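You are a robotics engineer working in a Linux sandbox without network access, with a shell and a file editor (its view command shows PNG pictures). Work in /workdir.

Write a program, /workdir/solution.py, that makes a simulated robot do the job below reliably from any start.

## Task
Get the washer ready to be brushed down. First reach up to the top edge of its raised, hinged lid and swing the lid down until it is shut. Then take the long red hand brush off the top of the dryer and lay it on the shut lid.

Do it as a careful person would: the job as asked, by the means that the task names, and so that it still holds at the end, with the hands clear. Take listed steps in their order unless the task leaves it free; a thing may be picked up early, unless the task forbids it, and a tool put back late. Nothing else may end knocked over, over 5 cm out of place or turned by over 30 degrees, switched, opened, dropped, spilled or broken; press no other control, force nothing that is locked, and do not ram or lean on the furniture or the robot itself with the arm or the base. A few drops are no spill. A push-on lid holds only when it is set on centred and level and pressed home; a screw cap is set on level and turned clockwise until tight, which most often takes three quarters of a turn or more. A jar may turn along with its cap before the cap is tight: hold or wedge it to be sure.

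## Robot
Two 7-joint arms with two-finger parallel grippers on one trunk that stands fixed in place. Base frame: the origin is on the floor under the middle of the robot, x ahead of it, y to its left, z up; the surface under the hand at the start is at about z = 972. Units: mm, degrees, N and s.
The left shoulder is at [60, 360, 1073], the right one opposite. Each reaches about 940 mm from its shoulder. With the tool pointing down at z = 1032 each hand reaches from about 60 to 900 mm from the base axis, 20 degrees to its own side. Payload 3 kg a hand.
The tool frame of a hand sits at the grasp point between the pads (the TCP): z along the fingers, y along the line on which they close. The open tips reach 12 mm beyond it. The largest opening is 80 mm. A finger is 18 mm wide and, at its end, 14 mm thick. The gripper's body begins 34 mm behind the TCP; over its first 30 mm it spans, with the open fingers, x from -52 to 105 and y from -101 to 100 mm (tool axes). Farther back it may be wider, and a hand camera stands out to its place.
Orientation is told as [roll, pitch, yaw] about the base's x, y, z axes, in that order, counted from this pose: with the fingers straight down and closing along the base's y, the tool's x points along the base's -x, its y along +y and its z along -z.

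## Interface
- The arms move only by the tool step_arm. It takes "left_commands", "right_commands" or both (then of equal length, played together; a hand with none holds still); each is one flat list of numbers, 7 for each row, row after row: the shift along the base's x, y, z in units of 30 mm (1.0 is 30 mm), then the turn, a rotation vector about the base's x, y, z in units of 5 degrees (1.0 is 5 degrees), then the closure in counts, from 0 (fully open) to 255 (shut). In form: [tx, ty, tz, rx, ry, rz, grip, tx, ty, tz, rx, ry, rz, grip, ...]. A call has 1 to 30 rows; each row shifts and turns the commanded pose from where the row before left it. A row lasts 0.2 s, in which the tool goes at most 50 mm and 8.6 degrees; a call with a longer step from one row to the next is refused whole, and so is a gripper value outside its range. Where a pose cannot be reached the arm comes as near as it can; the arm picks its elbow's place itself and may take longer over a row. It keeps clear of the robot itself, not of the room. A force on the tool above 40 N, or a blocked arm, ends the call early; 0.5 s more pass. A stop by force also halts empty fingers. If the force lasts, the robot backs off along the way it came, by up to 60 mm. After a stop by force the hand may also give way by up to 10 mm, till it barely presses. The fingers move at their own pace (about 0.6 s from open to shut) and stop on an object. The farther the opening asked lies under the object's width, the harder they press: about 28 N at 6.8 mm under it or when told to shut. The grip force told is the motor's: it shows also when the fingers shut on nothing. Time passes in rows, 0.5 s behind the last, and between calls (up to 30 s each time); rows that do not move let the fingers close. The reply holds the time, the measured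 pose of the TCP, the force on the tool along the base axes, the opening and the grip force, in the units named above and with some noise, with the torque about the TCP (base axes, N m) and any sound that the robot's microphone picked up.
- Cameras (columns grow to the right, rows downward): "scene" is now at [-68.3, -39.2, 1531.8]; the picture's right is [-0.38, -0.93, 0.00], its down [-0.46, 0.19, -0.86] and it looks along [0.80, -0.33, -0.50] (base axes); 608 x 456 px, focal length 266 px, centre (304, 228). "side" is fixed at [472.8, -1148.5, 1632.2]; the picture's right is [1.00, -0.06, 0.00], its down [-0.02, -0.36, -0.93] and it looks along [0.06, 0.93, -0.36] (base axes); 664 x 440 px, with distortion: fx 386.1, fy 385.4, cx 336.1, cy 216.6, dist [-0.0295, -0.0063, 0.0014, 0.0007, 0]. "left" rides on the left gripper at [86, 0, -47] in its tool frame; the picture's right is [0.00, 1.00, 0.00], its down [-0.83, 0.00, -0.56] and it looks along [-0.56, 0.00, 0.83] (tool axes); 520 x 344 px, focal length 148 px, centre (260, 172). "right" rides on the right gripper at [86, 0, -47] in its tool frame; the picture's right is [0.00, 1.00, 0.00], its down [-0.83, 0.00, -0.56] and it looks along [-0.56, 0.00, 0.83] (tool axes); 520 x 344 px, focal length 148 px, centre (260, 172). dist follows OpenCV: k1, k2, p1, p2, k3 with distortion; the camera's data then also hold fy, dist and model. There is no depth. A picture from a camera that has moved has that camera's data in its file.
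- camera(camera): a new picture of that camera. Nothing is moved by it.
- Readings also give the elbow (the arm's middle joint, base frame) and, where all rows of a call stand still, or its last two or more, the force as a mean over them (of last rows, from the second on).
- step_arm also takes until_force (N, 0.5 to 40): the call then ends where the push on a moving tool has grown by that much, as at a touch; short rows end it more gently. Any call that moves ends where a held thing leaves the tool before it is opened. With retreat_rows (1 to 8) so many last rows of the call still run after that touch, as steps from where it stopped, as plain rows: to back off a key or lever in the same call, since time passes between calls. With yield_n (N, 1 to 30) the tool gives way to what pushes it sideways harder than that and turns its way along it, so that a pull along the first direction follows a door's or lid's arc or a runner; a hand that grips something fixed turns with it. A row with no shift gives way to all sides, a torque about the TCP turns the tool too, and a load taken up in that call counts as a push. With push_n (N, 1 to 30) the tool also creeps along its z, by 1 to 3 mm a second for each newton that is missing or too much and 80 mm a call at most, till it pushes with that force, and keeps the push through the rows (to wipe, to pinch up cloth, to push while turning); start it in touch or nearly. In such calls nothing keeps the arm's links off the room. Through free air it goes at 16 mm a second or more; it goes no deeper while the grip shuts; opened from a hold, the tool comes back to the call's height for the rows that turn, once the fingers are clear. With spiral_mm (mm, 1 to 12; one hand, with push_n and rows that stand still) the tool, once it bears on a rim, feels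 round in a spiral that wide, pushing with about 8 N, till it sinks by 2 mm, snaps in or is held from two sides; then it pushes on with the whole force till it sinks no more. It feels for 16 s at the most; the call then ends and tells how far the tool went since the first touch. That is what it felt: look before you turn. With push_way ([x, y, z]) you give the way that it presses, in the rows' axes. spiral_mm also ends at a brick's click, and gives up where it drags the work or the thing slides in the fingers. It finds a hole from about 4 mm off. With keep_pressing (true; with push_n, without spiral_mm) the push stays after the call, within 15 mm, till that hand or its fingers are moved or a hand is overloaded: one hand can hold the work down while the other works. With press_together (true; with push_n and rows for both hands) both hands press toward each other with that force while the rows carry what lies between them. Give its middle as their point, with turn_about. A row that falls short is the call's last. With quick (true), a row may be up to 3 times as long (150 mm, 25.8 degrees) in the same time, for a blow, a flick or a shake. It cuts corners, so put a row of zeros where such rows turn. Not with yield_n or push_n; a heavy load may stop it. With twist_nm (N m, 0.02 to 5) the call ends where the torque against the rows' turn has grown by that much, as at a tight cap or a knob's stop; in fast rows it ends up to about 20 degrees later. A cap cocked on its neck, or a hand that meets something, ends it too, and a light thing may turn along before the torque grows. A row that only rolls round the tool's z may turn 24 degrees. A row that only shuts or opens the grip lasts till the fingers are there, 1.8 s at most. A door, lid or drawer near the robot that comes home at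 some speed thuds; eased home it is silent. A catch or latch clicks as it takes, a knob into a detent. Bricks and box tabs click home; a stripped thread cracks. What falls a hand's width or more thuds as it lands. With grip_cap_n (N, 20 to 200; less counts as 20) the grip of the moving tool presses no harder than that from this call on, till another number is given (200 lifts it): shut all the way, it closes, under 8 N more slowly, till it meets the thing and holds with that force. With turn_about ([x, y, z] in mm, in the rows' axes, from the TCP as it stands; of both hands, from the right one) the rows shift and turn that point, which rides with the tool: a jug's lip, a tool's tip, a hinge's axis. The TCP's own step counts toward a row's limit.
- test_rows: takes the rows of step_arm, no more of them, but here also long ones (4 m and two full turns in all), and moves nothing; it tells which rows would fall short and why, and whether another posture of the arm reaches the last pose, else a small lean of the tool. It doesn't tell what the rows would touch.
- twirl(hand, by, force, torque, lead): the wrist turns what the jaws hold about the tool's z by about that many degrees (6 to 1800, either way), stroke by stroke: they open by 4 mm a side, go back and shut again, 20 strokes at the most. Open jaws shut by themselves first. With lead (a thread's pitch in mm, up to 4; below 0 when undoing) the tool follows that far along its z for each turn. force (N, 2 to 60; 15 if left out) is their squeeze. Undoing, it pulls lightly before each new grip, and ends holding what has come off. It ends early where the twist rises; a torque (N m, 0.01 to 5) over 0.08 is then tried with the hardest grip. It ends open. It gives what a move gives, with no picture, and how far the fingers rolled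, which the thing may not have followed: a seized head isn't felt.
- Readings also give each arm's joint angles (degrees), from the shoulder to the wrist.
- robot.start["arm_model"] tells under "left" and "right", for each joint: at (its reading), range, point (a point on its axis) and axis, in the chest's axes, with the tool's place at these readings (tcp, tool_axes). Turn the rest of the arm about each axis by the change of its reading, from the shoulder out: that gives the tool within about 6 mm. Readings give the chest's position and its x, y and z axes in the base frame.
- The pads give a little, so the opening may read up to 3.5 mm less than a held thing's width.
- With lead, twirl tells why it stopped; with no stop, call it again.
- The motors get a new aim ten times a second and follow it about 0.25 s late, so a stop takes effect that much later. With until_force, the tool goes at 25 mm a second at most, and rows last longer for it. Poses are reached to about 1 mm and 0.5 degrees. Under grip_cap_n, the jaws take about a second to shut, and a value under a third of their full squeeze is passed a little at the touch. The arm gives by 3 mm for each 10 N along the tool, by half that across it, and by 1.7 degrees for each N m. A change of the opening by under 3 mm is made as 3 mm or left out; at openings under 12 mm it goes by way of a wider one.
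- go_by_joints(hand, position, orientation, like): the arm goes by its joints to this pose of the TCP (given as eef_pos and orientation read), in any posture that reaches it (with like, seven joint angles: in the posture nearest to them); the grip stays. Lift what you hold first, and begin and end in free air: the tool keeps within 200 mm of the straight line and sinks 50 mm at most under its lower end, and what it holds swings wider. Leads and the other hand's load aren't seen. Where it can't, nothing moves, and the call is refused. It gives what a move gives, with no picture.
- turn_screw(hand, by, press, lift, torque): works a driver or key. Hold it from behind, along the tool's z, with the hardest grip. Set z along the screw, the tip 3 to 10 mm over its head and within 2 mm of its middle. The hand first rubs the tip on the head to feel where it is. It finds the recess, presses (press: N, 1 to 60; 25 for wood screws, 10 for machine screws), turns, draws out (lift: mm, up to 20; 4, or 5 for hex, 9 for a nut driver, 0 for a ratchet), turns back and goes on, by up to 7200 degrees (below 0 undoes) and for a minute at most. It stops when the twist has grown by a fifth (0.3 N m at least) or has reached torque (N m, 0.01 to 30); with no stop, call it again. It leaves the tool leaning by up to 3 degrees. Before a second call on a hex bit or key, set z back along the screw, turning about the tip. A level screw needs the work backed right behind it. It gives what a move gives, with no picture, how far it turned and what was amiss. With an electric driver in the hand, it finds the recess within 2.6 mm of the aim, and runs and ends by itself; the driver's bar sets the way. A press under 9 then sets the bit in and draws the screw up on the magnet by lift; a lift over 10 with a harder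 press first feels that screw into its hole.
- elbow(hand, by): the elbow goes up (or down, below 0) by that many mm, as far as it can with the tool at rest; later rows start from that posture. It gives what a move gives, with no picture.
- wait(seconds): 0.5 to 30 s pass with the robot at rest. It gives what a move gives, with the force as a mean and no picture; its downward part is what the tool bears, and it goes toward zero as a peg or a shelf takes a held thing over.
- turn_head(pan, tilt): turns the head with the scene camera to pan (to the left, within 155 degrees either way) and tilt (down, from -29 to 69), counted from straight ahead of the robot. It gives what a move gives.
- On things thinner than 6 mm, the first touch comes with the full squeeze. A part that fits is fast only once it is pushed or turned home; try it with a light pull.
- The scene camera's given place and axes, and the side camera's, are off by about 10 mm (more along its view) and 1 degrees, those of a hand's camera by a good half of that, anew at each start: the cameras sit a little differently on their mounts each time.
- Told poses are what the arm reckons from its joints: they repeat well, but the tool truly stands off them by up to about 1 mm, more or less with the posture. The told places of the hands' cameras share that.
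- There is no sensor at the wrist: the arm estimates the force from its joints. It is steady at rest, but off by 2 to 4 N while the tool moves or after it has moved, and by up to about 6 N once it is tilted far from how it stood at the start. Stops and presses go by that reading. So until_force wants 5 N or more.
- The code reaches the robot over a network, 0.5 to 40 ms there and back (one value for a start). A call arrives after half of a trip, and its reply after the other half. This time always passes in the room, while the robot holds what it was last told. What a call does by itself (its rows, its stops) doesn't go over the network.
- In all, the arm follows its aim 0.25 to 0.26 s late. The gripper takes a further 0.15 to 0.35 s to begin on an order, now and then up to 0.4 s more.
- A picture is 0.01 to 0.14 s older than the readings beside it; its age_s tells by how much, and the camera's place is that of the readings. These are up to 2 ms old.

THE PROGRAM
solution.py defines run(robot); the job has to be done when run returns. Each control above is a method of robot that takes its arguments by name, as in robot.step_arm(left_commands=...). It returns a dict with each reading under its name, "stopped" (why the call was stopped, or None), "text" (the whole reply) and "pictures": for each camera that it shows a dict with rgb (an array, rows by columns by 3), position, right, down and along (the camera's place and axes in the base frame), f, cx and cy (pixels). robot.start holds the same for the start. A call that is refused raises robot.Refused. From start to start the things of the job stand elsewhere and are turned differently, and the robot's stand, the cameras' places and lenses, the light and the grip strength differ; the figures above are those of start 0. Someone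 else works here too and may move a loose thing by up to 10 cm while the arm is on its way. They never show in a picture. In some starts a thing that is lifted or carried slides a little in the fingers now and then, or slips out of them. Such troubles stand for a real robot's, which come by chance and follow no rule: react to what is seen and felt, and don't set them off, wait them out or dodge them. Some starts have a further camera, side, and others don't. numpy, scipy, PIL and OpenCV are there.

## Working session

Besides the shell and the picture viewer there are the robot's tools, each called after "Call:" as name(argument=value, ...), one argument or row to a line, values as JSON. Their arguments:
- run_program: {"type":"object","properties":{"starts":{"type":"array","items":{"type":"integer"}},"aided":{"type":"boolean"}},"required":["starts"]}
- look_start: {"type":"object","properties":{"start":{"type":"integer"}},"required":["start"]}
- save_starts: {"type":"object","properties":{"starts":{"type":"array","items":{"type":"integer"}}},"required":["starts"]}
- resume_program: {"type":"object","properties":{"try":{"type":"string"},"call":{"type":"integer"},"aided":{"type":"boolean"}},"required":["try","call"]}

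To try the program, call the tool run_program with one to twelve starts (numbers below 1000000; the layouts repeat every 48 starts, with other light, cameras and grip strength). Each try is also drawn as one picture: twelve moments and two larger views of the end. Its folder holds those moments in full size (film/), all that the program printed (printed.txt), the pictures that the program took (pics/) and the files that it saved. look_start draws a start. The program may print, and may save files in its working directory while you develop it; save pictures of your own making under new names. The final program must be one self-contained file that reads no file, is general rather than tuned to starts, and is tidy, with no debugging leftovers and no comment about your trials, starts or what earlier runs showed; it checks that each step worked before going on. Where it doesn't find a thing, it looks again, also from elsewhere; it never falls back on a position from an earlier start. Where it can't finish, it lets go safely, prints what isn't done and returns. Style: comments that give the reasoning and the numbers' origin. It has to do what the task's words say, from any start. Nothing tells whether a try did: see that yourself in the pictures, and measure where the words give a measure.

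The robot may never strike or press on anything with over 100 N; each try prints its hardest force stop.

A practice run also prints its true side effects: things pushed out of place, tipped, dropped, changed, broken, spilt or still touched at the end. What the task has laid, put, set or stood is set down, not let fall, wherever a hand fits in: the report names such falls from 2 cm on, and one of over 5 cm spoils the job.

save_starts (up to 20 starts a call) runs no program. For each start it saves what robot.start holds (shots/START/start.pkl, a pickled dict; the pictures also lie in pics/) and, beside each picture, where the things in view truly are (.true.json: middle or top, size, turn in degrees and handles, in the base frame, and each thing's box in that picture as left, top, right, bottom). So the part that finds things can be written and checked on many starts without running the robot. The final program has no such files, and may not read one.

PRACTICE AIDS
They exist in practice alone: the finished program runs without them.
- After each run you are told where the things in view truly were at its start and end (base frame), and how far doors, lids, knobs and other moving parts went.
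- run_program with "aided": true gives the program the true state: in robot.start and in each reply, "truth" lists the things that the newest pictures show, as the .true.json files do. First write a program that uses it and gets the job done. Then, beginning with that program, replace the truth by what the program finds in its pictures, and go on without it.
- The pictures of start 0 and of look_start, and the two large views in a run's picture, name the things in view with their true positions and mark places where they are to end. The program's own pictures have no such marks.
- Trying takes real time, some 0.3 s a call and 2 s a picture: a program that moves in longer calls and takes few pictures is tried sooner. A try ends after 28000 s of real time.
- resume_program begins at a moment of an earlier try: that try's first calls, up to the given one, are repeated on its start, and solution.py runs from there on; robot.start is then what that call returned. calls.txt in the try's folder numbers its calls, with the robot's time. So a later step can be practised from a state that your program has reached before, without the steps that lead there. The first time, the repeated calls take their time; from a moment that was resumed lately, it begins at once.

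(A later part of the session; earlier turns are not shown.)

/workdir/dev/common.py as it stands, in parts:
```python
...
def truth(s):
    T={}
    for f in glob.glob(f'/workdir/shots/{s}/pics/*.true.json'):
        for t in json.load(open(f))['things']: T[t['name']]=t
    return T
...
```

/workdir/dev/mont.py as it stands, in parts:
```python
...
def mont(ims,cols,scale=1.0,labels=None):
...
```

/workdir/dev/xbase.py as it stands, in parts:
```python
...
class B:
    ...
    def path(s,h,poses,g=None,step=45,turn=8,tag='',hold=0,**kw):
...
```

```bash
cd /workdir; cat dev/common.py dev/mont.py dev/dbg.py dev/x.py dev/rep.py; ls dev runs runs/012_start8/pics | head -150
```

```text
import pickle,json,glob,sys,time
sys.path.insert(0,'/workdir/dev')
from mont import mont
def truth(s):
    T={}
    for f in glob.glob(f'/workdir/shots/{s}/pics/*.true.json'):
        for t in json.load(open(f))['things']: T[t['name']]=t
    return T
def start(s): return pickle.load(open(f'/workdir/shots/{s}/start.pkl','rb'))
def code(*parts):
    g={}
    exec(compile(''.join(open(f'/workdir/dev/{p}.py').read() for p in parts),'sol','exec'),g)
    return g
def loadpic(f):
    import cv2
    c=json.load(open(f[:-4]+'.json'));c['rgb']=cv2.imread(f)[:,:,::-1];return c
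import sys,cv2,numpy as np,pickle
def mont(ims,cols,scale=1.0,labels=None):
    h=max(i.shape[0] for i in ims); w=max(i.shape[1] for i in ims)
    rows=(len(ims)+cols-1)//cols
    M=np.zeros((rows*h,cols*w,3),np.uint8)
    for k,i in enumerate(ims):
        i=i.copy()
        if labels: cv2.putText(i,str(labels[k]),(5,22),0,0.7,(0,255,255),2)
        M[k//cols*h:k//cols*h+i.shape[0],k%cols*w:k%cols*w+i.shape[1]]=i
    return cv2.resize(M,None,fx=scale,fy=scale,interpolation=cv2.INTER_AREA if scale<1 else cv2.INTER_CUBIC)
if __name__=='__main__':
    cam=sys.argv[1]; ss=list(range(int(sys.argv[2]),int(sys.argv[3])))
    ims=[];lab=[]
    for s in ss:
        d=pickle.load(open(f'shots/{s}/start.pkl','rb'))
        if cam in d['pictures']: ims.append(d['pictures'][cam]['rgb'][:,:,::-1]);lab.append(s)
    cv2.imwrite(sys.argv[4],mont(ims,4 if len(ims)>9 else 3,float(sys.argv[5]),lab))


# ---- development only
import time as _t
_LOG=open('log.txt','w') if __name__!='offline' else None
np.set_printoptions(precision=1,suppress=True,linewidth=220)
def _show(v):
    if isinstance(v,Washer): return f"W({v.hinge},{v.yaw:.2f})"
    if isinstance(v,Brush): return f"B({v.foot},{v.yaw:.1f},{v.roll})"
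    if isinstance(v,LidHold): return f"Hold({v.y},{v.last_slope})"
    if isinstance(v,np.ndarray) and v.shape==(3,3): return str(Rotation.from_matrix(v@DOWN).as_euler('xyz',degrees=True).round())
    if isinstance(v,(tuple,list)): return '('+', '.join(_show(x) for x in v)+')'
    if isinstance(v,(float,np.floating)): return f"{v:.2f}"
    return str(v)
def _wrap(name):
    f=globals()[name]
    def g(*a,**k):
        t=_t.process_time();r=f(*a,**k)
        if not(name=='fit_brush' and _DEPTH[0]): print(f"{name} -> {_show(r)} [{_t.process_time()-t:.1f}s]",file=_LOG,flush=True)
        return r
    globals()[name]=g
_DEPTH=[0]
_sb=search_brush
def search_brush(*a):
    _DEPTH[0]=1
    try: return _sb(*a)
    finally: _DEPTH[0]=0
for _n in 'search_opening fit_opening find_lid_angle find_mount plan_hold swing_lid press_lid search_brush fit_brush plan_grasp plan_carry set_down carry'.split(): _wrap(_n)
def _wrapm(name):
    f=getattr(Arm,name)
    def g(self,*a,**k):
        r=f(self,*a,**k);L=self.reply
        ex=[l for l in L['text'].split('\n') if l.startswith('heard')]
        print(f"  {L['clock']} {self.name} {name} {self.position} err{self.position-self.aim[0]} F{L[self.name+'_contact_force']} w{self.width} q{self.joints.round().astype(int)} {(L['stopped'] or '')[:110]} {ex or ''}",file=_LOG,flush=True)
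        return r
    setattr(Arm,name,g)
_wrapm('move');_wrapm('swing_to')

def run(robot):
    T={t['name']:t for t in robot.start['truth']}
    W=Washer(T['washer lid']['pivot'],0)
    L,R=Arm(robot,'left'),Arm(robot,'right')
    hand_view(R,robot.start['pictures']['right'],True)
    def tr(tag):
        r=robot.camera(camera='right')
        b=[t for t in r.get('truth',[]) if t['name']=='hand brush']
        print(tag,R.reply['clock'],R.position.round(),'w',R.width,R.reply['right_gripper_force'],[(t['centre'],t['yaw'],t['tilt'],t['foot_top_z']) for t in b],(R.reply['stopped'] or '')[22:50])
    def find():
        go_to_lookout(R,W,(-330,-600,220));b,s=search_brush(hand_view(R),W);print('found',b.foot.round(),round(b.yaw),b.roll,round(s,2));return b
    def trial(tag,x,y,z,op,roll=0,drop=False):
        b=find();yaw=min((b.yaw,b.yaw+180,b.yaw-180),key=lambda a:abs(a-75))
        G=turn(Z,yaw)@DOWN;A=turn(G[:,0],roll)@G;p=b.at([x,y*np.sign(b.roll or 1),z])
        R.swing_to(p+120*Z,A);R.move((p+40*Z,A));R.move((p,A),until_force=10);R.set_opening(op);tr(tag+' shut')
        R.move((p+45*Z,A),speed=80);tr('  up')
        q=np.r_[W.at([-270,-590,0])[:2],p[2]+45]
        R.move((q,G),(q+[0,110,0],G),(q-[0,100,0],G),(q,G),speed=120);tr('  moved')
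        if drop:
            A=turn(G[:,0],drop)@G;R.move((q,A));R.move((q-60*Z,A),until_force=8)
        else: R.move((q-60*Z,G),until_force=8)
        tr('  down');R.set_opening(80);R.shift(100*Z);tr('  open')
    trial('roll14',35,0,51,0,roll=14)
    trial('roll-8',35,0,51,0,roll=-8)
    trial('tip',35,0,51,30,drop=40)
    trial('block25',35,0,25,0)
    trial('block17',45,0,17,55)
    trial('block17b',70,0,17,55)
    trial('handle',-32,-26,17,0)
import sys,glob,re,os
# compact report of the logs of one run
for d in sorted(glob.glob(f'/workdir/runs/{sys.argv[1]}_*'),key=lambda d:int(d.split('start')[-1])):
    L=open(d+'/log.txt').read().split('\n');o=[]
    for l in L:
        m=re.match(r'(\w+) -> (.*) \[[\d.]+s\]$',l)
        if m:
            n,v=m.groups();v=re.sub(r'\s+',' ',v)
            if n=='fit_opening':o.append('W'+v[3:])
            elif n=='find_lid_angle':o.append('ang'+v)
            elif n in('swing_lid','press_lid','carry','set_down'):o.append(n+':'+v[0])
            elif n=='search_brush':o.append('S'+v[3:].replace('[ ','[').replace(')',''))
            elif n=='fit_brush':o.append('F'+v[3:].replace('[ ','[').replace(')',''))
        elif 'heard' in l: o.append('<'+l.split()[0]+' '+l[l.index('heard'):][7:-2]+'>')
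        elif 'stopped' in l and 'as was asked' not in l: o.append('!!'+l.split()[0]+l[l.index('stopped'):][7:])
    print(os.path.basename(d),*o,'\n')
dev:
build.sh
bviews.pkl
common.py
dbg.py
final.py
kin.py
m1.png
m2.png
mont.py
mp.py
p1_motion.py
p2_view.py
p3_washer.py
p4_brush.py
p5_lid.py
p6_job.py
rect.py
rep.py
summ.py
t1.py
t2.py
t3.py
t4.py
t5.py
t6.py
t7.py
t8.py
t9.py
t_ba.py
t_pad.py
x.py
xbase.py

runs:
002_start1
004_start0
005_start0
006_start0
007_start0
008_start0
008_start14
008_start18
008_start3
008_start4
008_start5
008_start6
008_start9
009_start0
009_start14
009_start4
009_start5
009_start6
009_start9
010_start4
011_start0
012_start1
012_start2
012_start3
012_start4
012_start5
012_start6
012_start7
012_start8
013_start0

runs/012_start8/pics:
000_left.json
000_left.png
000_right.json
000_right.png
000_scene.json
000_scene.png
000_side.json
000_side.png
003_left.json
003_left.png
006_left.json
006_left.png
033_right.json
033_right.png
036_right.json
036_right.png
038_right.json
038_right.png
047_right.json
047_right.png
050_right.json
050_right.png
052_right.json
052_right.png
053_right.json
053_right.png
056_right.json
056_right.png
058_right.json
058_right.png
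059_right.json
059_right.png
062_right.json
062_right.png
064_right.json
064_right.png
065_right.json
065_right.png
068_right.json
068_right.png
070_right.json
070_right.png
071_right.json
071_right.png
074_right.json
074_right.png
076_right.json
076_right.png
077_right.json
077_right.png
080_right.json
080_right.png
082_right.json
082_right.png
083_right.json
083_right.png
086_right.json
086_right.png
088_right.json
088_right.png
089_right.json
089_right.png
091_right.json
091_right.png
094_right.json
094_right.png
095_right.json
095_right.png
097_right.json
097_right.png
098_right.json
098_right.png
102_left.json
102_left.png
103_left.json
103_left.png
105_left.json
105_left.png
109_right.json
109_right.png
110_right.json
110_right.png
112_right.json
```

```bash
cd /workdir; cat runs/013_start0/printed.txt | cut -c1-220; ls runs/013_start0/pics | grep png | tr '\n' ' '; python3 dev/rep.py 012 | cut -c1-1200; cat dev/t6.py; cat dev/mp.py
```

```text
found [ 606. -528.  972.] 19 0 0.91
roll14 shut 9.8 [ 638. -517. 1023.] w 38.0 28.2 [([606.0, -529.0, 1011.0], 18.0, 4, [971.0, 1051.0])] 
  up 10.9 [ 638. -516. 1068.] w 38.0 27.8 [([606.0, -528.0, 1056.0], 18.0, 4, [1016.0, 1096.0])] 
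  moved 16.5 [ 518. -540. 1067.] w 38.0 28.2 [([485.0, -549.0, 1056.0], 19.0, 10, [1013.0, 1099.0])] 
  down 19.3 [ 518. -540. 1023.] w 37.3 27.5 [([485.0, -550.0, 1012.0], 19.0, 8, [970.0, 1053.0])] t hand): the force on the to
  open 22.2 [ 518. -540. 1122.] w 79.9 0.1 [([515.0, -629.0, 1002.0], 22.0, 177, [955.0, 1050.0])] 
found [ 520. -643.  972.] -157 90 0.74
roll-8 shut 31.7 [ 488. -657. 1023.] w 0.0 21.9 [([515.0, -629.0, 1002.0], 22.0, 177, [955.0, 1050.0])] 
  up 32.8 [ 487. -657. 1068.] w 0.0 22.2 [([515.0, -629.0, 1002.0], 22.0, 177, [955.0, 1050.0])] 
  moved 38.4 [ 518. -539. 1068.] w 0.0 21.6 [([515.0, -629.0, 1002.0], 22.0, 177, [955.0, 1050.0])] 
  down 41.3 [ 518. -540. 1008.] w 0.0 21.7 [([515.0, -629.0, 1002.0], 22.0, 177, [955.0, 1050.0])] 
  open 44.2 [ 518. -540. 1108.] w 79.9 0.0 [([515.0, -629.0, 1002.0], 22.0, 177, [955.0, 1050.0])] 
found [ 520. -643.  972.] -157 90 0.74
tip shut 52.4 [ 488. -657. 1023.] w 29.7 0.1 [([515.0, -629.0, 1002.0], 22.0, 177, [955.0, 1050.0])] 
  up 53.6 [ 487. -657. 1068.] w 29.7 0.1 [([515.0, -629.0, 1002.0], 22.0, 177, [955.0, 1050.0])] 
  moved 59.2 [ 518. -540. 1067.] w 29.7 0.1 [([515.0, -629.0, 1002.0], 22.0, 177, [955.0, 1050.0])] 
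  down 64.0 [ 518. -540. 1008.] w 29.7 0.1 [([515.0, -629.0, 1002.0], 22.0, 177, [955.0, 1050.0])] 
  open 67.5 [ 518. -540. 1108.] w 79.9 0.0 [([515.0, -629.0, 1002.0], 22.0, 177, [955.0, 1050.0])] 
found [ 519. -643.  972.] -157 90 0.73
block25 shut 76.1 [ 487. -656.  997.] w 21.8 27.3 [([521.0, -643.0, 1002.0], 23.0, 177, [955.0, 1050.0])] 
  up 77.3 [ 487. -657. 1042.] w 21.8 27.7 [([521.0, -643.0, 1047.0], 23.0, 176, [999.0, 1095.0])] 
  moved 83.0 [ 518. -540. 1042.] w 21.8 28.0 [([552.0, -526.0, 1047.0], 23.0, 177, [1000.0, 1094.0])] 
  down 85.8 [ 518. -540.  997.] w 21.8 27.7 [([552.0, -526.0, 1003.0], 23.0, 177, [955.0, 1050.0])] t hand): the force on the to
  open 88.7 [ 517. -540. 1097.] w 79.9 0.1 [([552.0, -526.0, 1002.0], 23.0, 177, [955.0, 1050.0])] 
found [ 533. -500.  972.] 21 90 0.64
block17 shut 97.5 [ 575. -484. 1005.] w 55.1 0.0 [([545.0, -502.0, 1002.0], 18.0, 177, [955.0, 1050.0])] 
  up 98.5 [ 575. -484. 1033.] w 55.1 0.0 [([545.0, -502.0, 1002.0], 18.0, 177, [955.0, 1050.0])] 
  moved 103.6 [ 518. -540. 1034.] w 55.1 0.1 [([557.0, -490.0, 1002.0], 17.0, 177, [955.0, 1050.0])] 
  down 105.8 [ 518. -539. 1007.] w 55.1 0.1 [([557.0, -490.0, 1002.0], 17.0, 177, [955.0, 1050.0])] t hand): the force on the to
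  open 108.4 [ 518. -539. 1107.] w 79.9 0.1 [([557.0, -490.0, 1002.0], 17.0, 177, [955.0, 1050.0])] 
found [ 557. -513.  972.] 22 -90 0.61
block17b shut 117.2 [ 622. -487. 1004.] w 55.1 0.4 [([559.0, -497.0, 1002.0], 16.0, 177, [955.0, 1050.0])] 
  up 118.1 [ 622. -487. 1034.] w 55.1 0.0 [([559.0, -497.0, 1002.0], 16.0, 177, [955.0, 1050.0])] 
  moved 123.5 [ 518. -540. 1033.] w 55.1 0.0 [([559.0, -500.0, 1002.0], 17.0, 177, [955.0, 1050.0])] 
  down 125.6 [ 518. -540. 1007.] w 55.1 0.4 [([559.0, -500.0, 1002.0], 17.0, 177, [955.0, 1050.0])] t hand): the force on the to
  open 128.3 [ 517. -539. 1106.] w 79.9 0.2 [([559.0, -500.0, 1002.0], 17.0, 177, [955.0, 1050.0])] 
found [ 545. -474.  972.] 15 90 0.61
handle shut 136.9 [ 522. -506.  996.] w 21.8 28.0 [([558.0, -497.0, 1002.0], 15.0, 177, [955.0, 1050.0])] 
  up 138.1 [ 520. -507. 1033.] w 21.8 28.1 [([557.0, -498.0, 1038.0], 15.0, 176, [989.0, 1088.0])] 
  moved 143.0 [ 517. -540. 1033.] w 21.8 28.3 [([553.0, -531.0, 1039.0], 15.0, 176, [990.0, 1088.0])] 
  down 145.5 [ 518. -540.  996.] w 21.8 28.4 [([554.0, -531.0, 1003.0], 15.0, 177, [955.0, 1050.0])] t hand): the force on the to
  open 148.9 [ 517. -540. 1096.] w 79.5 0.1 [([554.0, -530.0, 1002.0], 15.0, 177, [955.0, 1050.0])] 
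000_left.png 000_right.png 000_scene.png 000_side.png 002_right.png 008_right.png 011_right.png 014_right.png 016_right.png 020_right.png 022_right.png 028_right.png 030_right.png 033_right.png 035_right.png 039_right.png 041_right.png 047_right.png 049_right.png 052_right.png 055_right.png 059_right.png 061_right.png 067_right.png 069_right.png 073_right.png 075_right.png 079_right.png 081_right.png 087_right.png 089_right.png 092_right.png 094_right.png 097_right.png 100_right.png 106_right.png 108_right.png 111_right.png 113_right.png 116_right.png 119_right.png 124_right.png 127_right.png 129_right.png 132_right.png 135_right.png 012_start1 W[786.1 51.1 985. ],-0.08), 0.97) ang(92.60, 0.38) swing_lid:T <44.5 click> press_lid:T S[662.5 -485.7 973. ],-1.6,0, 0.89 S[657.9 -484.4 973. ],-1.1,0, 0.97 F[658. -484.4 973. ],-1.1,0, 0.97 set_down:T carry:T S[585.9 51.4 993. ],-31.0,0, 0.97 

012_start2 W[790.9 50.8 986.2],0.29), 0.92) ang(91.80, 0.35) swing_lid:T <46.0 click> press_lid:T S[498.8 -495. 974.2],173.3,0, 0.94 S[500.6 -493.6 974.2],173.3,0, 0.96 F[501.2 -493.2 974.2],173.2,0, 0.96 set_down:T carry:T S[589.1 46.7 994.2],143.5,0, 0.95 

012_start3 W[837.1 51.3 985.3],0.23), 0.90) ang(92.20, 0.48) swing_lid:T <44.9 click> press_lid:T S[843.2 -500.5 973.3],125.2,0, 0.91 S[847. -505.9 973.3],124.4,0, 0.95 F[846.7 -505.4 973.3],124.2,0, 0.91 set_down:T carry:T S[634.5 51.1 993.3],124.5,0, 0.96 

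012_start4 W[887.2 350.1 982.9],-0.11), 0.95) ang(92.20, 0.52) swing_lid:T <45.2 click> press_lid:T S[576.3 -254.1 970.9],87.2,0, 0.94 S[572.9 -257.4 970.9],87.3,0, 0.95 F[573.2 -258.1 970.9],87.3,0, 0.94 set_down:T carry:T S[556.2 203.3 990.9],102.2,0, 0.95 S[559.1 202.3 990.9],101.8,0, 0.95 F[559.3 202. 990.9],101.8,0, 0.92 set_down:T carry:T S[687.6 351.2 990.9],101.8,0, 0.95 

012_start5 W[786.6 -0.4 984.8],-0.26), 0.94) ang(92.20, 0.42) swing_lid:T <44.9 click> press_lid:T S[663.5 -685.6 972.8],48.0,0, 0.91 S[665.3 -690.9 972.8],47.5,0, 0.96 F[666.1 -690.5 972.8],47.7,0, 0.93 !!71.7 in row 4 (right hand): the held thing left the tool; the commanded pose is now the measured one  carry:F S[561.5 -54.4 992.8],40.4,90, 0.91 S[561.3 -54.4 992.8],40.8,90, 0.92 F[561.5 -55.7 992.8],40.7,90, 0.90 !!84.1 in row 2 (right hand): the held thing left the tool; the commanded pose is now the measured one  set_down:T carry:F S[586.8 -88.2 992.8],41.3,90, 0.90 S[587.5 -86.8 992.8],41.9,90, 0.92 F[588.8 -88. 992.8],41.4,90, 0.91 !!100.4 in row 6 (right hand): the held thing left the tool; the commanded pose is now the measured one  carry:F S[589.1 -50.3 992.8],40.3,90, 0.88 S[589.4 -49.6 992.8],41.1,90, 0.92 F[590.3 -50.7 992.8],41.0,90, 0.90 set_down:T carry:T S[585.6 0.3 992.8],41.1,90, 0.92 

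012_start6 W[886.9 253.4 983.6],0.45), 0.96) ang(92.20, 0.39) swing_lid:T <46.0 click> press_lid:T S[853.4 -241.2 971.6],-105.1,0, 0.86 S[852.2 -245.7 971.6],-104.4,0, 0.94 F[852.9 -244.9 971.6],-104.4,0, 0.93 set_down:T carry:T S[628.3 200.4 991.6],-104.3,0, 0.94 

012_start7 W[887.2 354.3 985.5],0.20), 0.98) ang(92.00, 0.22) swing_lid:T <43.6 click> press_lid:T S[860. -389.3 973.5],75.0,0, 0.88 S[861.5 -396.5 973.5],75.6,0, 0.95 F[861.6 -396.2 973.5],75.6,0, 0.89 set_down:T carry:T S[556.6 193.5 993.5],75.0,90, 0.88 S[559.5 191. 993.5],74.5,90, 0.93 F[558.1 189.9 993.5],74.4,90, 0.91 !!93.4 in row 11 (left hand): the held thing left the tool; the commanded pose is now the measured one  set_down:T carry:F S[674.3 320.4 993.5],73.8,90, 0.93 S[674.5 320.2 993.5],74.0,90, 0.93 F[673.9 320.8 993.5],73.9,90, 0.92 set_down:T carry:T S[690.4 354.2 993.5],74.2,90, 0.93 

012_start8 W[789. 53.7 983.4],0.29), 0.93) ang(92.20, 0.37) swing_lid:T <43.9 click> press_lid:T S[700.6 -730.6 971.4],-115.4,0, 0.90 S[702.4 -733. 971.4],-115.2,0, 0.93 F[702.4 -732.5 971.4],-115.1,0, 0.92 !!66.6 in row 21 (right hand): the held thing left the tool; the commanded pose is now the measured one  carry:F S[695.6 -259.6 971.4],-134.7,90, 0.46 S[579.8 -370.7 971.4],48.2,-90, 0.62 S[690.5 -258. 971.4],-131.2,90, 0.45 S[689.1 -259.5 971.4],-131.3,90, 0.45 S[579.5 -370.4 971.4],48.6,-90, 0.61 S[690.4 -258.5 971.4],-131.4,90, 0.44 S[689.1 -259.2 971.4],-131.4,90, 0.45 S[578.5 -371.2 971.4],48.8,-90, 0.61 S[572.7 -355.8 971.4],-132.2,180, 0.46 S[572.8 -355.5 971.4],-132.2,180, 0.46 S[576.2 -373.4 971.4],48.8,-90, 0.62 S[684.5 -265.2 971.4],-131.8,90, 0.46 S[684.8 -264.9 971.4],-131.7,90, 0.46 S[579.6 -369.9 971.4],48.8,-90, 0.62 S[692. -255.1 971.4],-131.0,90, 0.43 S[692.3 -255.4 971.4],-131.0,90, 0.43 S[578.6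 -370.2 971.4],48.9,-90, 0.62 S[693.6 -254.3 971.4],-131.0,90, 0.43 S[691.9 -255.6 971.4],-131.0,90, 0.43 S[579.1 -371.1 971.4],48.7,-90, 0.62 S[571.3 -356.5 971.4],-132.5,180, 0.50 S[570.9 -356.6 971.4],-132.9,180, 0.50 S[543. -336.6 971.4],41.3,90, 0.63 S[548.6 -339.3

from common import *
globals().update(code('p1_motion','p2_view','p3_washer','p4_brush'))
np.set_printoptions(precision=1,suppress=True,linewidth=200)
class A:
    def __init__(s,p,R): s.position=np.array(p);s.attitude=R
D=pickle.load(open('bviews.pkl','rb'));ims=[]
for e in D:
    W=Washer(truth(e['s']%100)['washer lid']['pivot'],0)
    V=View(e['pic'],e['m']);mask_hand(V,A(e['p'],e['R']));t=time.time();b,o=search_brush(V,W)
    print(e['s'],e['tag'],((b.foot-e['c'])@turn(Z,e['yaw'])),round((b.yaw-e['yaw']+180)%360-180,1),b.roll,round(o,2),round(time.time()-t,2))
    im=V.rgb[:,:,::-1].copy();im[V.clear==0]//=2;im[redness(V)>.5]=(255,0,255)
    for p in b.red_parts(): cv2.polylines(im,[cv2.convexHull(np.int32(V.project(p)+.5))],True,(0,255,0))
    ims.append(im)
cv2.imwrite('m1.png',mont([ims[i] for i in(0,1,5,9,12,13,19,25,27)],3,1))
import sys,glob,cv2
sys.path.insert(0,'/workdir/dev')
from mont import mont
# usage: mp.py run cols scale patterns...
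run=glob.glob(f'/workdir/runs/{sys.argv[1]}*')[0]
fs=[]
for p in sys.argv[4:]: fs+=sorted(glob.glob(f'{run}/pics/*{p}*.png'))
if len(sys.argv)==4: fs=[f for f in sorted(glob.glob(f'{run}/pics/*.png')) if '/000_' not in f]
cv2.imwrite('/workdir/dev/m1.png',mont([cv2.imread(f) for f in fs],int(sys.argv[2]),float(sys.argv[3]),[f.split('/')[-1][:-4] for f in fs]))
```

```bash
cd /workdir; cat > /tmp/v.py <<'E'
import sys,cv2
sys.path.insert(0,'/workdir/dev')
from mont import mont
fs=['012_start8/pics/047_right','012_start8/pics/052_right','012_start5/pics/048_right','013_start0/pics/022_right','013_start0/pics/079_right','012_start8/pics/038_right']
import os
ims=[cv2.imread(f'runs/{f}.png') for f in fs if os.path.exists(f'runs/{f}.png')]
cv2.imwrite('dev/m1.png',mont(ims,3,1.0,[f[4:] for f in fs]))
E
python3 /tmp/v.py; ls runs/012_start5/pics runs/012_start7/pics | grep png | tr '\n' ' '; grep -n find_mount runs/012_start{5,7,8}/log.txt runs/013_start0/log.txt | cut -c1-150 | head -30
```

```text
000_left.png 000_right.png 000_scene.png 000_side.png 003_left.png 006_left.png 033_right.png 036_right.png 038_right.png 048_right.png 051_right.png 053_right.png 063_right.png 065_right.png 067_right.png 076_right.png 078_right.png 080_right.png 090_right.png 000_left.png 000_right.png 000_scene.png 000_side.png 003_left.png 006_left.png 033_right.png 036_right.png 038_right.png 050_right.png 054_left.png 056_left.png 067_left.png 069_left.png 072_left.png 081_left.png runs/012_start5/log.txt:1:find_mount -> ([-8.   0.4 -4.5  0.   0.   0. ], 0.64) [0.2s]
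runs/012_start5/log.txt:5:find_mount -> ([-8.   0.  -4.5  0.   0.   0. ], 0.67) [0.2s]
runs/012_start5/log.txt:9:find_mount -> ([-8.   0.  -4.5  0.   0.   0. ], 0.65) [0.1s]
runs/012_start5/log.txt:34:find_mount -> ([ 0.4 -5.2  6.4  0.   0.   0. ], 0.55) [0.1s]
runs/012_start7/log.txt:1:find_mount -> ([-0.8  0.8 -9.   0.   0.   0. ], 0.58) [0.2s]
runs/012_start7/log.txt:5:find_mount -> ([-0.8  0.4 -9.   0.   0.   0. ], 0.66) [0.2s]
runs/012_start7/log.txt:9:find_mount -> ([-0.4  0.4 -9.   0.   0.   0. ], 0.65) [0.2s]
runs/012_start7/log.txt:34:find_mount -> ([ 2.4 -1.6 -3.2  0.   0.   0. ], 0.53) [0.2s]
runs/012_start8/log.txt:1:find_mount -> ([-6.  -4.  14.1  0.   0.   0. ], 0.60) [0.2s]
runs/012_start8/log.txt:5:find_mount -> ([-5.6 -4.  14.1  0.   0.   0. ], 0.62) [0.2s]
runs/012_start8/log.txt:9:find_mount -> ([-5.6 -4.  13.4  0.   0.   0. ], 0.58) [0.2s]
runs/012_start8/log.txt:34:find_mount -> ([-0.8 -4.  -3.8  0.   0.   0. ], 0.62) [0.2s]
runs/012_start8/log.txt:52:find_mount -> ([-0.8 -4.  -3.8  0.   0.   0. ], 0.63) [0.2s]
runs/012_start8/log.txt:59:find_mount -> ([-0.8 -4.  -3.8  0.   0.   0. ], 0.64) [0.2s]
runs/012_start8/log.txt:66:find_mount -> ([-0.8 -4.  -3.8  0.   0.   0. ], 0.64) [0.2s]
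runs/012_start8/log.txt:73:find_mount -> ([-0.4 -4.  -3.8  0.   0.   0. ], 0.63) [0.2s]
runs/012_start8/log.txt:80:find_mount -> ([-0.8 -4.  -3.8  0.   0.   0. ], 0.63) [0.2s]
runs/012_start8/log.txt:87:find_mount -> ([-0.8 -4.  -3.8  0.   0.   0. ], 0.62) [0.2s]
runs/012_start8/log.txt:94:find_mount -> ([-0.4 -4.  -3.8  0.   0.   0. ], 0.63) [0.2s]
runs/012_start8/log.txt:101:find_mount -> ([-0.8 -3.6 -3.8  0.   0.   0. ], 0.62) [0.2s]
runs/012_start8/log.txt:124:find_mount -> ([-0.8 -4.  -3.8  0.   0.   0. ], 0.63) [0.2s]
runs/012_start8/log.txt:131:find_mount -> ([-0.4 -3.6 -3.8  0.   0.   0. ], 0.63) [0.2s]
runs/012_start8/log.txt:138:find_mount -> ([-0.4 -4.  -3.8  0.   0.   0. ], 0.63) [0.2s]
runs/012_start8/log.txt:145:find_mount -> ([-0.4 -4.  -3.8  0.   0.   0. ], 0.63) [0.2s]grep: runs/013_start0/log.txt: No such file or directory
```

View /workdir/dev/m1.png

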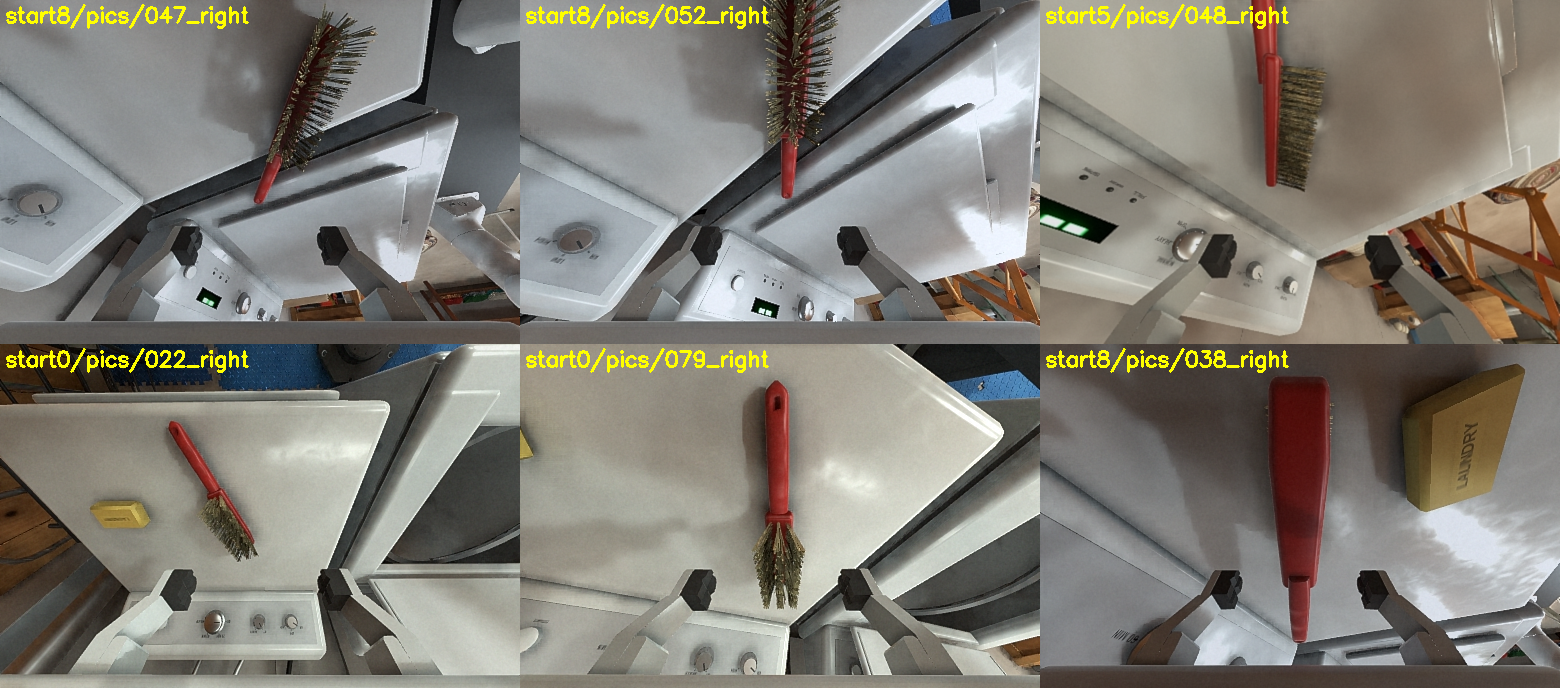

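```bash
cd /workdir; python3 - <<'E'
import sys;sys.path.insert(0,'dev')
from common import *
for s in (0,4,8):
    T=truth(s)
    for k,t in T.items(): print(s,k,{a:b for a,b in t.items() if a in('centre','size','pivot','yaw','top','middle')})
E
cat runs/012_start8/pics/047_right.json; grep -n "" runs/012_start5/log.txt | sed -n 38,75p | cut -c1-200
```

```text
0 washer lid {'centre': [796.0, 49.0, 1189.0], 'pivot': [788.0, 50.0, 984.0]}
0 hand brush {'centre': [607.0, -532.0, 1011.0], 'size': [284.0, 36.0, 78.0], 'yaw': 18.0}
0 washer start button {'centre': [862.0, -190.0, 1056.0]}
0 dryer heat dial {'centre': [904.0, -456.0, 1058.0], 'pivot': [914.0, -456.0, 1054.0]}
4 washer lid {'centre': [896.0, 349.0, 1189.0], 'pivot': [888.0, 350.0, 984.0]}
4 hand brush {'centre': [575.0, -257.0, 1011.0], 'size': [284.0, 36.0, 78.0], 'yaw': 87.0}
4 laundry soap bar {'centre': [650.0, -506.0, 987.0], 'size': [90.0, 56.0, 30.0], 'yaw': -90.0}
8 washer lid {'centre': [796.0, 49.0, 1189.0], 'pivot': [788.0, 50.0, 984.0]}
8 hand brush {'centre': [704.0, -730.0, 1011.0], 'size': [284.0, 36.0, 78.0], 'yaw': -115.0}
8 washer load size dial {'centre': [858.0, 295.0, 1058.0], 'pivot': [868.0, 295.0, 1054.0]}
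8 dryer heat dial {'centre': [904.0, -456.0, 1058.0], 'pivot': [914.0, -456.0, 1054.0]}
{"position": [561.6, -458.9, 1204.2], "right": [-0.9049, 0.4256, 0.0004], "down": [0.3518, 0.7476, 0.5633], "along": [0.2395, 0.5099, -0.8262], "f": 148.4, "cx": 260.0, "cy": 172.0, "age_s": 0.038}38:search_brush -> (B([ 665.3 -690.9  972.8],47.5,0), 0.96) [0.3s]
39:plan_grasp -> ([ 688.9 -665.  1023.8], [ 0.  0. 48.], [ 0.  0. 48.]) [0.0s]
40:plan_carry -> (([ 688.9 -665.  1068.8], [ 0.  0. 48.]), ([ 613.5 -664.7 1068.8], [ 0.  0. 48.]), ([ 613.5 -664.7 1068.8], [ 0.  0. 48.]), ([ 609.2   26.3 1068.8], [ 0.  0. 48.]), ([ 609.2   26.3 10
41:  58.8 right move [ 688.6 -665.2 1069.1] err[-0.3 -0.2  0.3] F[0.8, 0.9, -0.6] w80.0 q[-26  28   1  80   0  72 -73]  
42:fit_brush -> (B([ 666.1 -690.5  972.8],47.7,0), 0.93) [0.1s]
43:  61.2 right move [ 688.6 -665.1 1024.6] err[-0.3 -0.1  0.8] F[0.4, 1.1, -0.9] w80.0 q[-26  29   1  84   0  67 -73]  
44:  62.9 right move [ 688.8 -665.3 1024.4] err[-0.1 -0.3  0.6] F[0.6, 0.7, -1.1] w36.1 q[-26  29   1  84   0  66 -73]  
45:  64.0 right move [ 688.5 -665.  1068.7] err[-0.4  0.  -0.1] F[-0.7, 0.4, -3.0] w36.1 q[-26  28   1  80   0  72 -73]  
46:  71.7 right move [ 610.2   10.  1069.3] err[0. 0. 0.] F[-0.2, 0.6, -1.9] w0.0 q[ 13  22  25  91 -10  69  -8] stopped in row 4 (right hand): the held thing left the tool; the commanded pose is now 
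47:  73.4 right move [ 610.    10.1 1069.3] err[-0.2  0.1  0. ] F[0.0, 0.8, -1.9] w80.0 q[ 13  22  25  91 -10  69  -8]  
48:  75.0 right move [ 610.2   10.2 1157.2] err[ 0.   0.2 -0.6] F[0.7, 0.6, -1.1] w80.0 q[14 21 25 79 -9 82 -8]  
49:carry -> False [0.0s]
50:search_brush -> (B([561.5 -54.4 992.8],40.4,90), 0.91) [0.3s]
51:plan_grasp -> ([ 588.2  -31.8 1017.8], [ 0.  0. 40.], [ 0.  0. 40.]) [0.0s]
52:  76.8 right swing_to [ 587.9  -31.4 1157.7] err[-0.3  0.4 -0.1] F[0.9, 1.3, -0.6] w80.0 q[32 11  0 92  0 77 -8]  
53:search_brush -> (B([561.3 -54.4 992.8],40.8,90), 0.92) [0.3s]
54:plan_grasp -> ([ 587.8  -31.6 1017.8], [ 0.  0. 41.], [ 0.  0. 41.]) [0.0s]
55:plan_carry -> (([ 587.8  -31.6 1042.8], [ 0.  0. 41.]), ([ 587.8  -31.6 1042.8], [ 0.  0. 41.]), ([ 587.8  -31.6 1042.8], [ 0.  0. 41.]), ([ 612.1   23.3 1042.8], [ 0.  0. 41.]), ([ 612.1   23.3 10
56:  78.8 right move [ 587.5  -31.9 1062.5] err[-0.3 -0.3 -0.3] F[-0.4, 0.5, -1.5] w80.0 q[ 32  13   0 103   0  64  -9]  
57:fit_brush -> (B([561.5 -55.7 992.8],40.7,90), 0.90) [0.0s]
58:  81.2 right move [ 587.3  -31.9 1017.9] err[-0.5 -0.3  0.1] F[-0.1, 0.9, -1.8] w80.0 q[ 31  15   1 106   0  58  -9]  
59:  83.0 right move [ 587.3  -31.9 1018. ] err[-0.5 -0.3  0.2] F[0.0, 0.7, -1.3] w60.5 q[ 31  15   1 106   0  58  -9]  
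60:  84.1 right move [ 587.1  -31.9 1042.9] err[0. 0. 0.] F[0.7, 0.0, -1.6] w50.6 q[ 31  14   1 105   0  62  -9] stopped in row 2 (right hand): the held thing left the tool; the commanded pose is now 
61:  85.2 right move [ 587.4  -31.9 1039.9] err[0. 0. 0.] F[-0.3, 0.6, -0.3] w0.0 q[ 31  14   1 105   0  61  -9] stopped in row 1 (right hand): the force on the tool changed by as much as was asked; t
62:  86.7 right move [ 586.8  -31.4 1030.6] err[0. 0. 0.] F[-0.3, 0.6, 1.6] w0.0 q[ 31  14   1 106   0  59  -8] stopped in row 1 (right hand): the force on the tool changed by as much as was asked; th
63:set_down -> True [0.0s]
64:  88.2 right move [ 587.2  -32.2 1030.4] err[ 0.4 -0.8 -0.2] F[-0.9, 0.8, 2.3] w79.8 q[ 31  14   1 106   0  60  -8]  
65:  89.9 right move [ 587.8  -31.9 1157.4] err[ 1.  -0.5 -0.4] F[0.4, 0.8, -1.1] w80.0 q[30 11  2 92  0 77 -9]  
66:carry -> False [0.0s]
67:search_brush -> (B([586.8 -88.2 992.8],41.3,90), 0.90) [0.3s]
68:plan_grasp -> ([ 613.1  -65.1 1017.8], [ 0.  0. 41.], [ 0.  0. 41.]) [0.0s]
69:  91.1 right swing_to [ 612.9  -65.4 1157.6] err[-0.2 -0.3 -0.2] F[-0.2, 0.3, -0.5] w80.0 q[ 28  12   0  90   0  78 -14]  
70:search_brush -> (B([587.5 -86.8 992.8],41.9,90), 0.92) [0.3s]
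71:plan_grasp -> ([ 613.5  -63.4 1017.8], [ 0.  0. 42.], [ 0.  0. 42.]) [0.0s]
72:plan_carry -> (([ 613.5  -63.4 1042.8], [ 0.  0. 42.]), ([ 613.5  -63.4 1042.8], [ 0.  0. 42.]), ([ 613.5  -63.4 1042.8], [ 0.  0. 42.]), ([ 611.6   23.9 1042.8], [ 0.  0. 42.]), ([ 611.6   23.9 10
73:  93.1 right move [ 613.5  -63.8 1062.7] err[-0.  -0.4 -0.1] F[0.1, 0.9, -1.2] w80.0 q[ 28  14   1 101   0  65 -14]  
74:fit_brush -> (B([588.8 -88.  992.8],41.4,90), 0.91) [0.0s]
75:  95.4 right move [ 613.4  -63.5 1017.7] err[-0.1 -0.1 -0.1] F[-0.5, 0.9, -0.2] w80.0 q[ 28  16   1 105   0  59 -14]  
```

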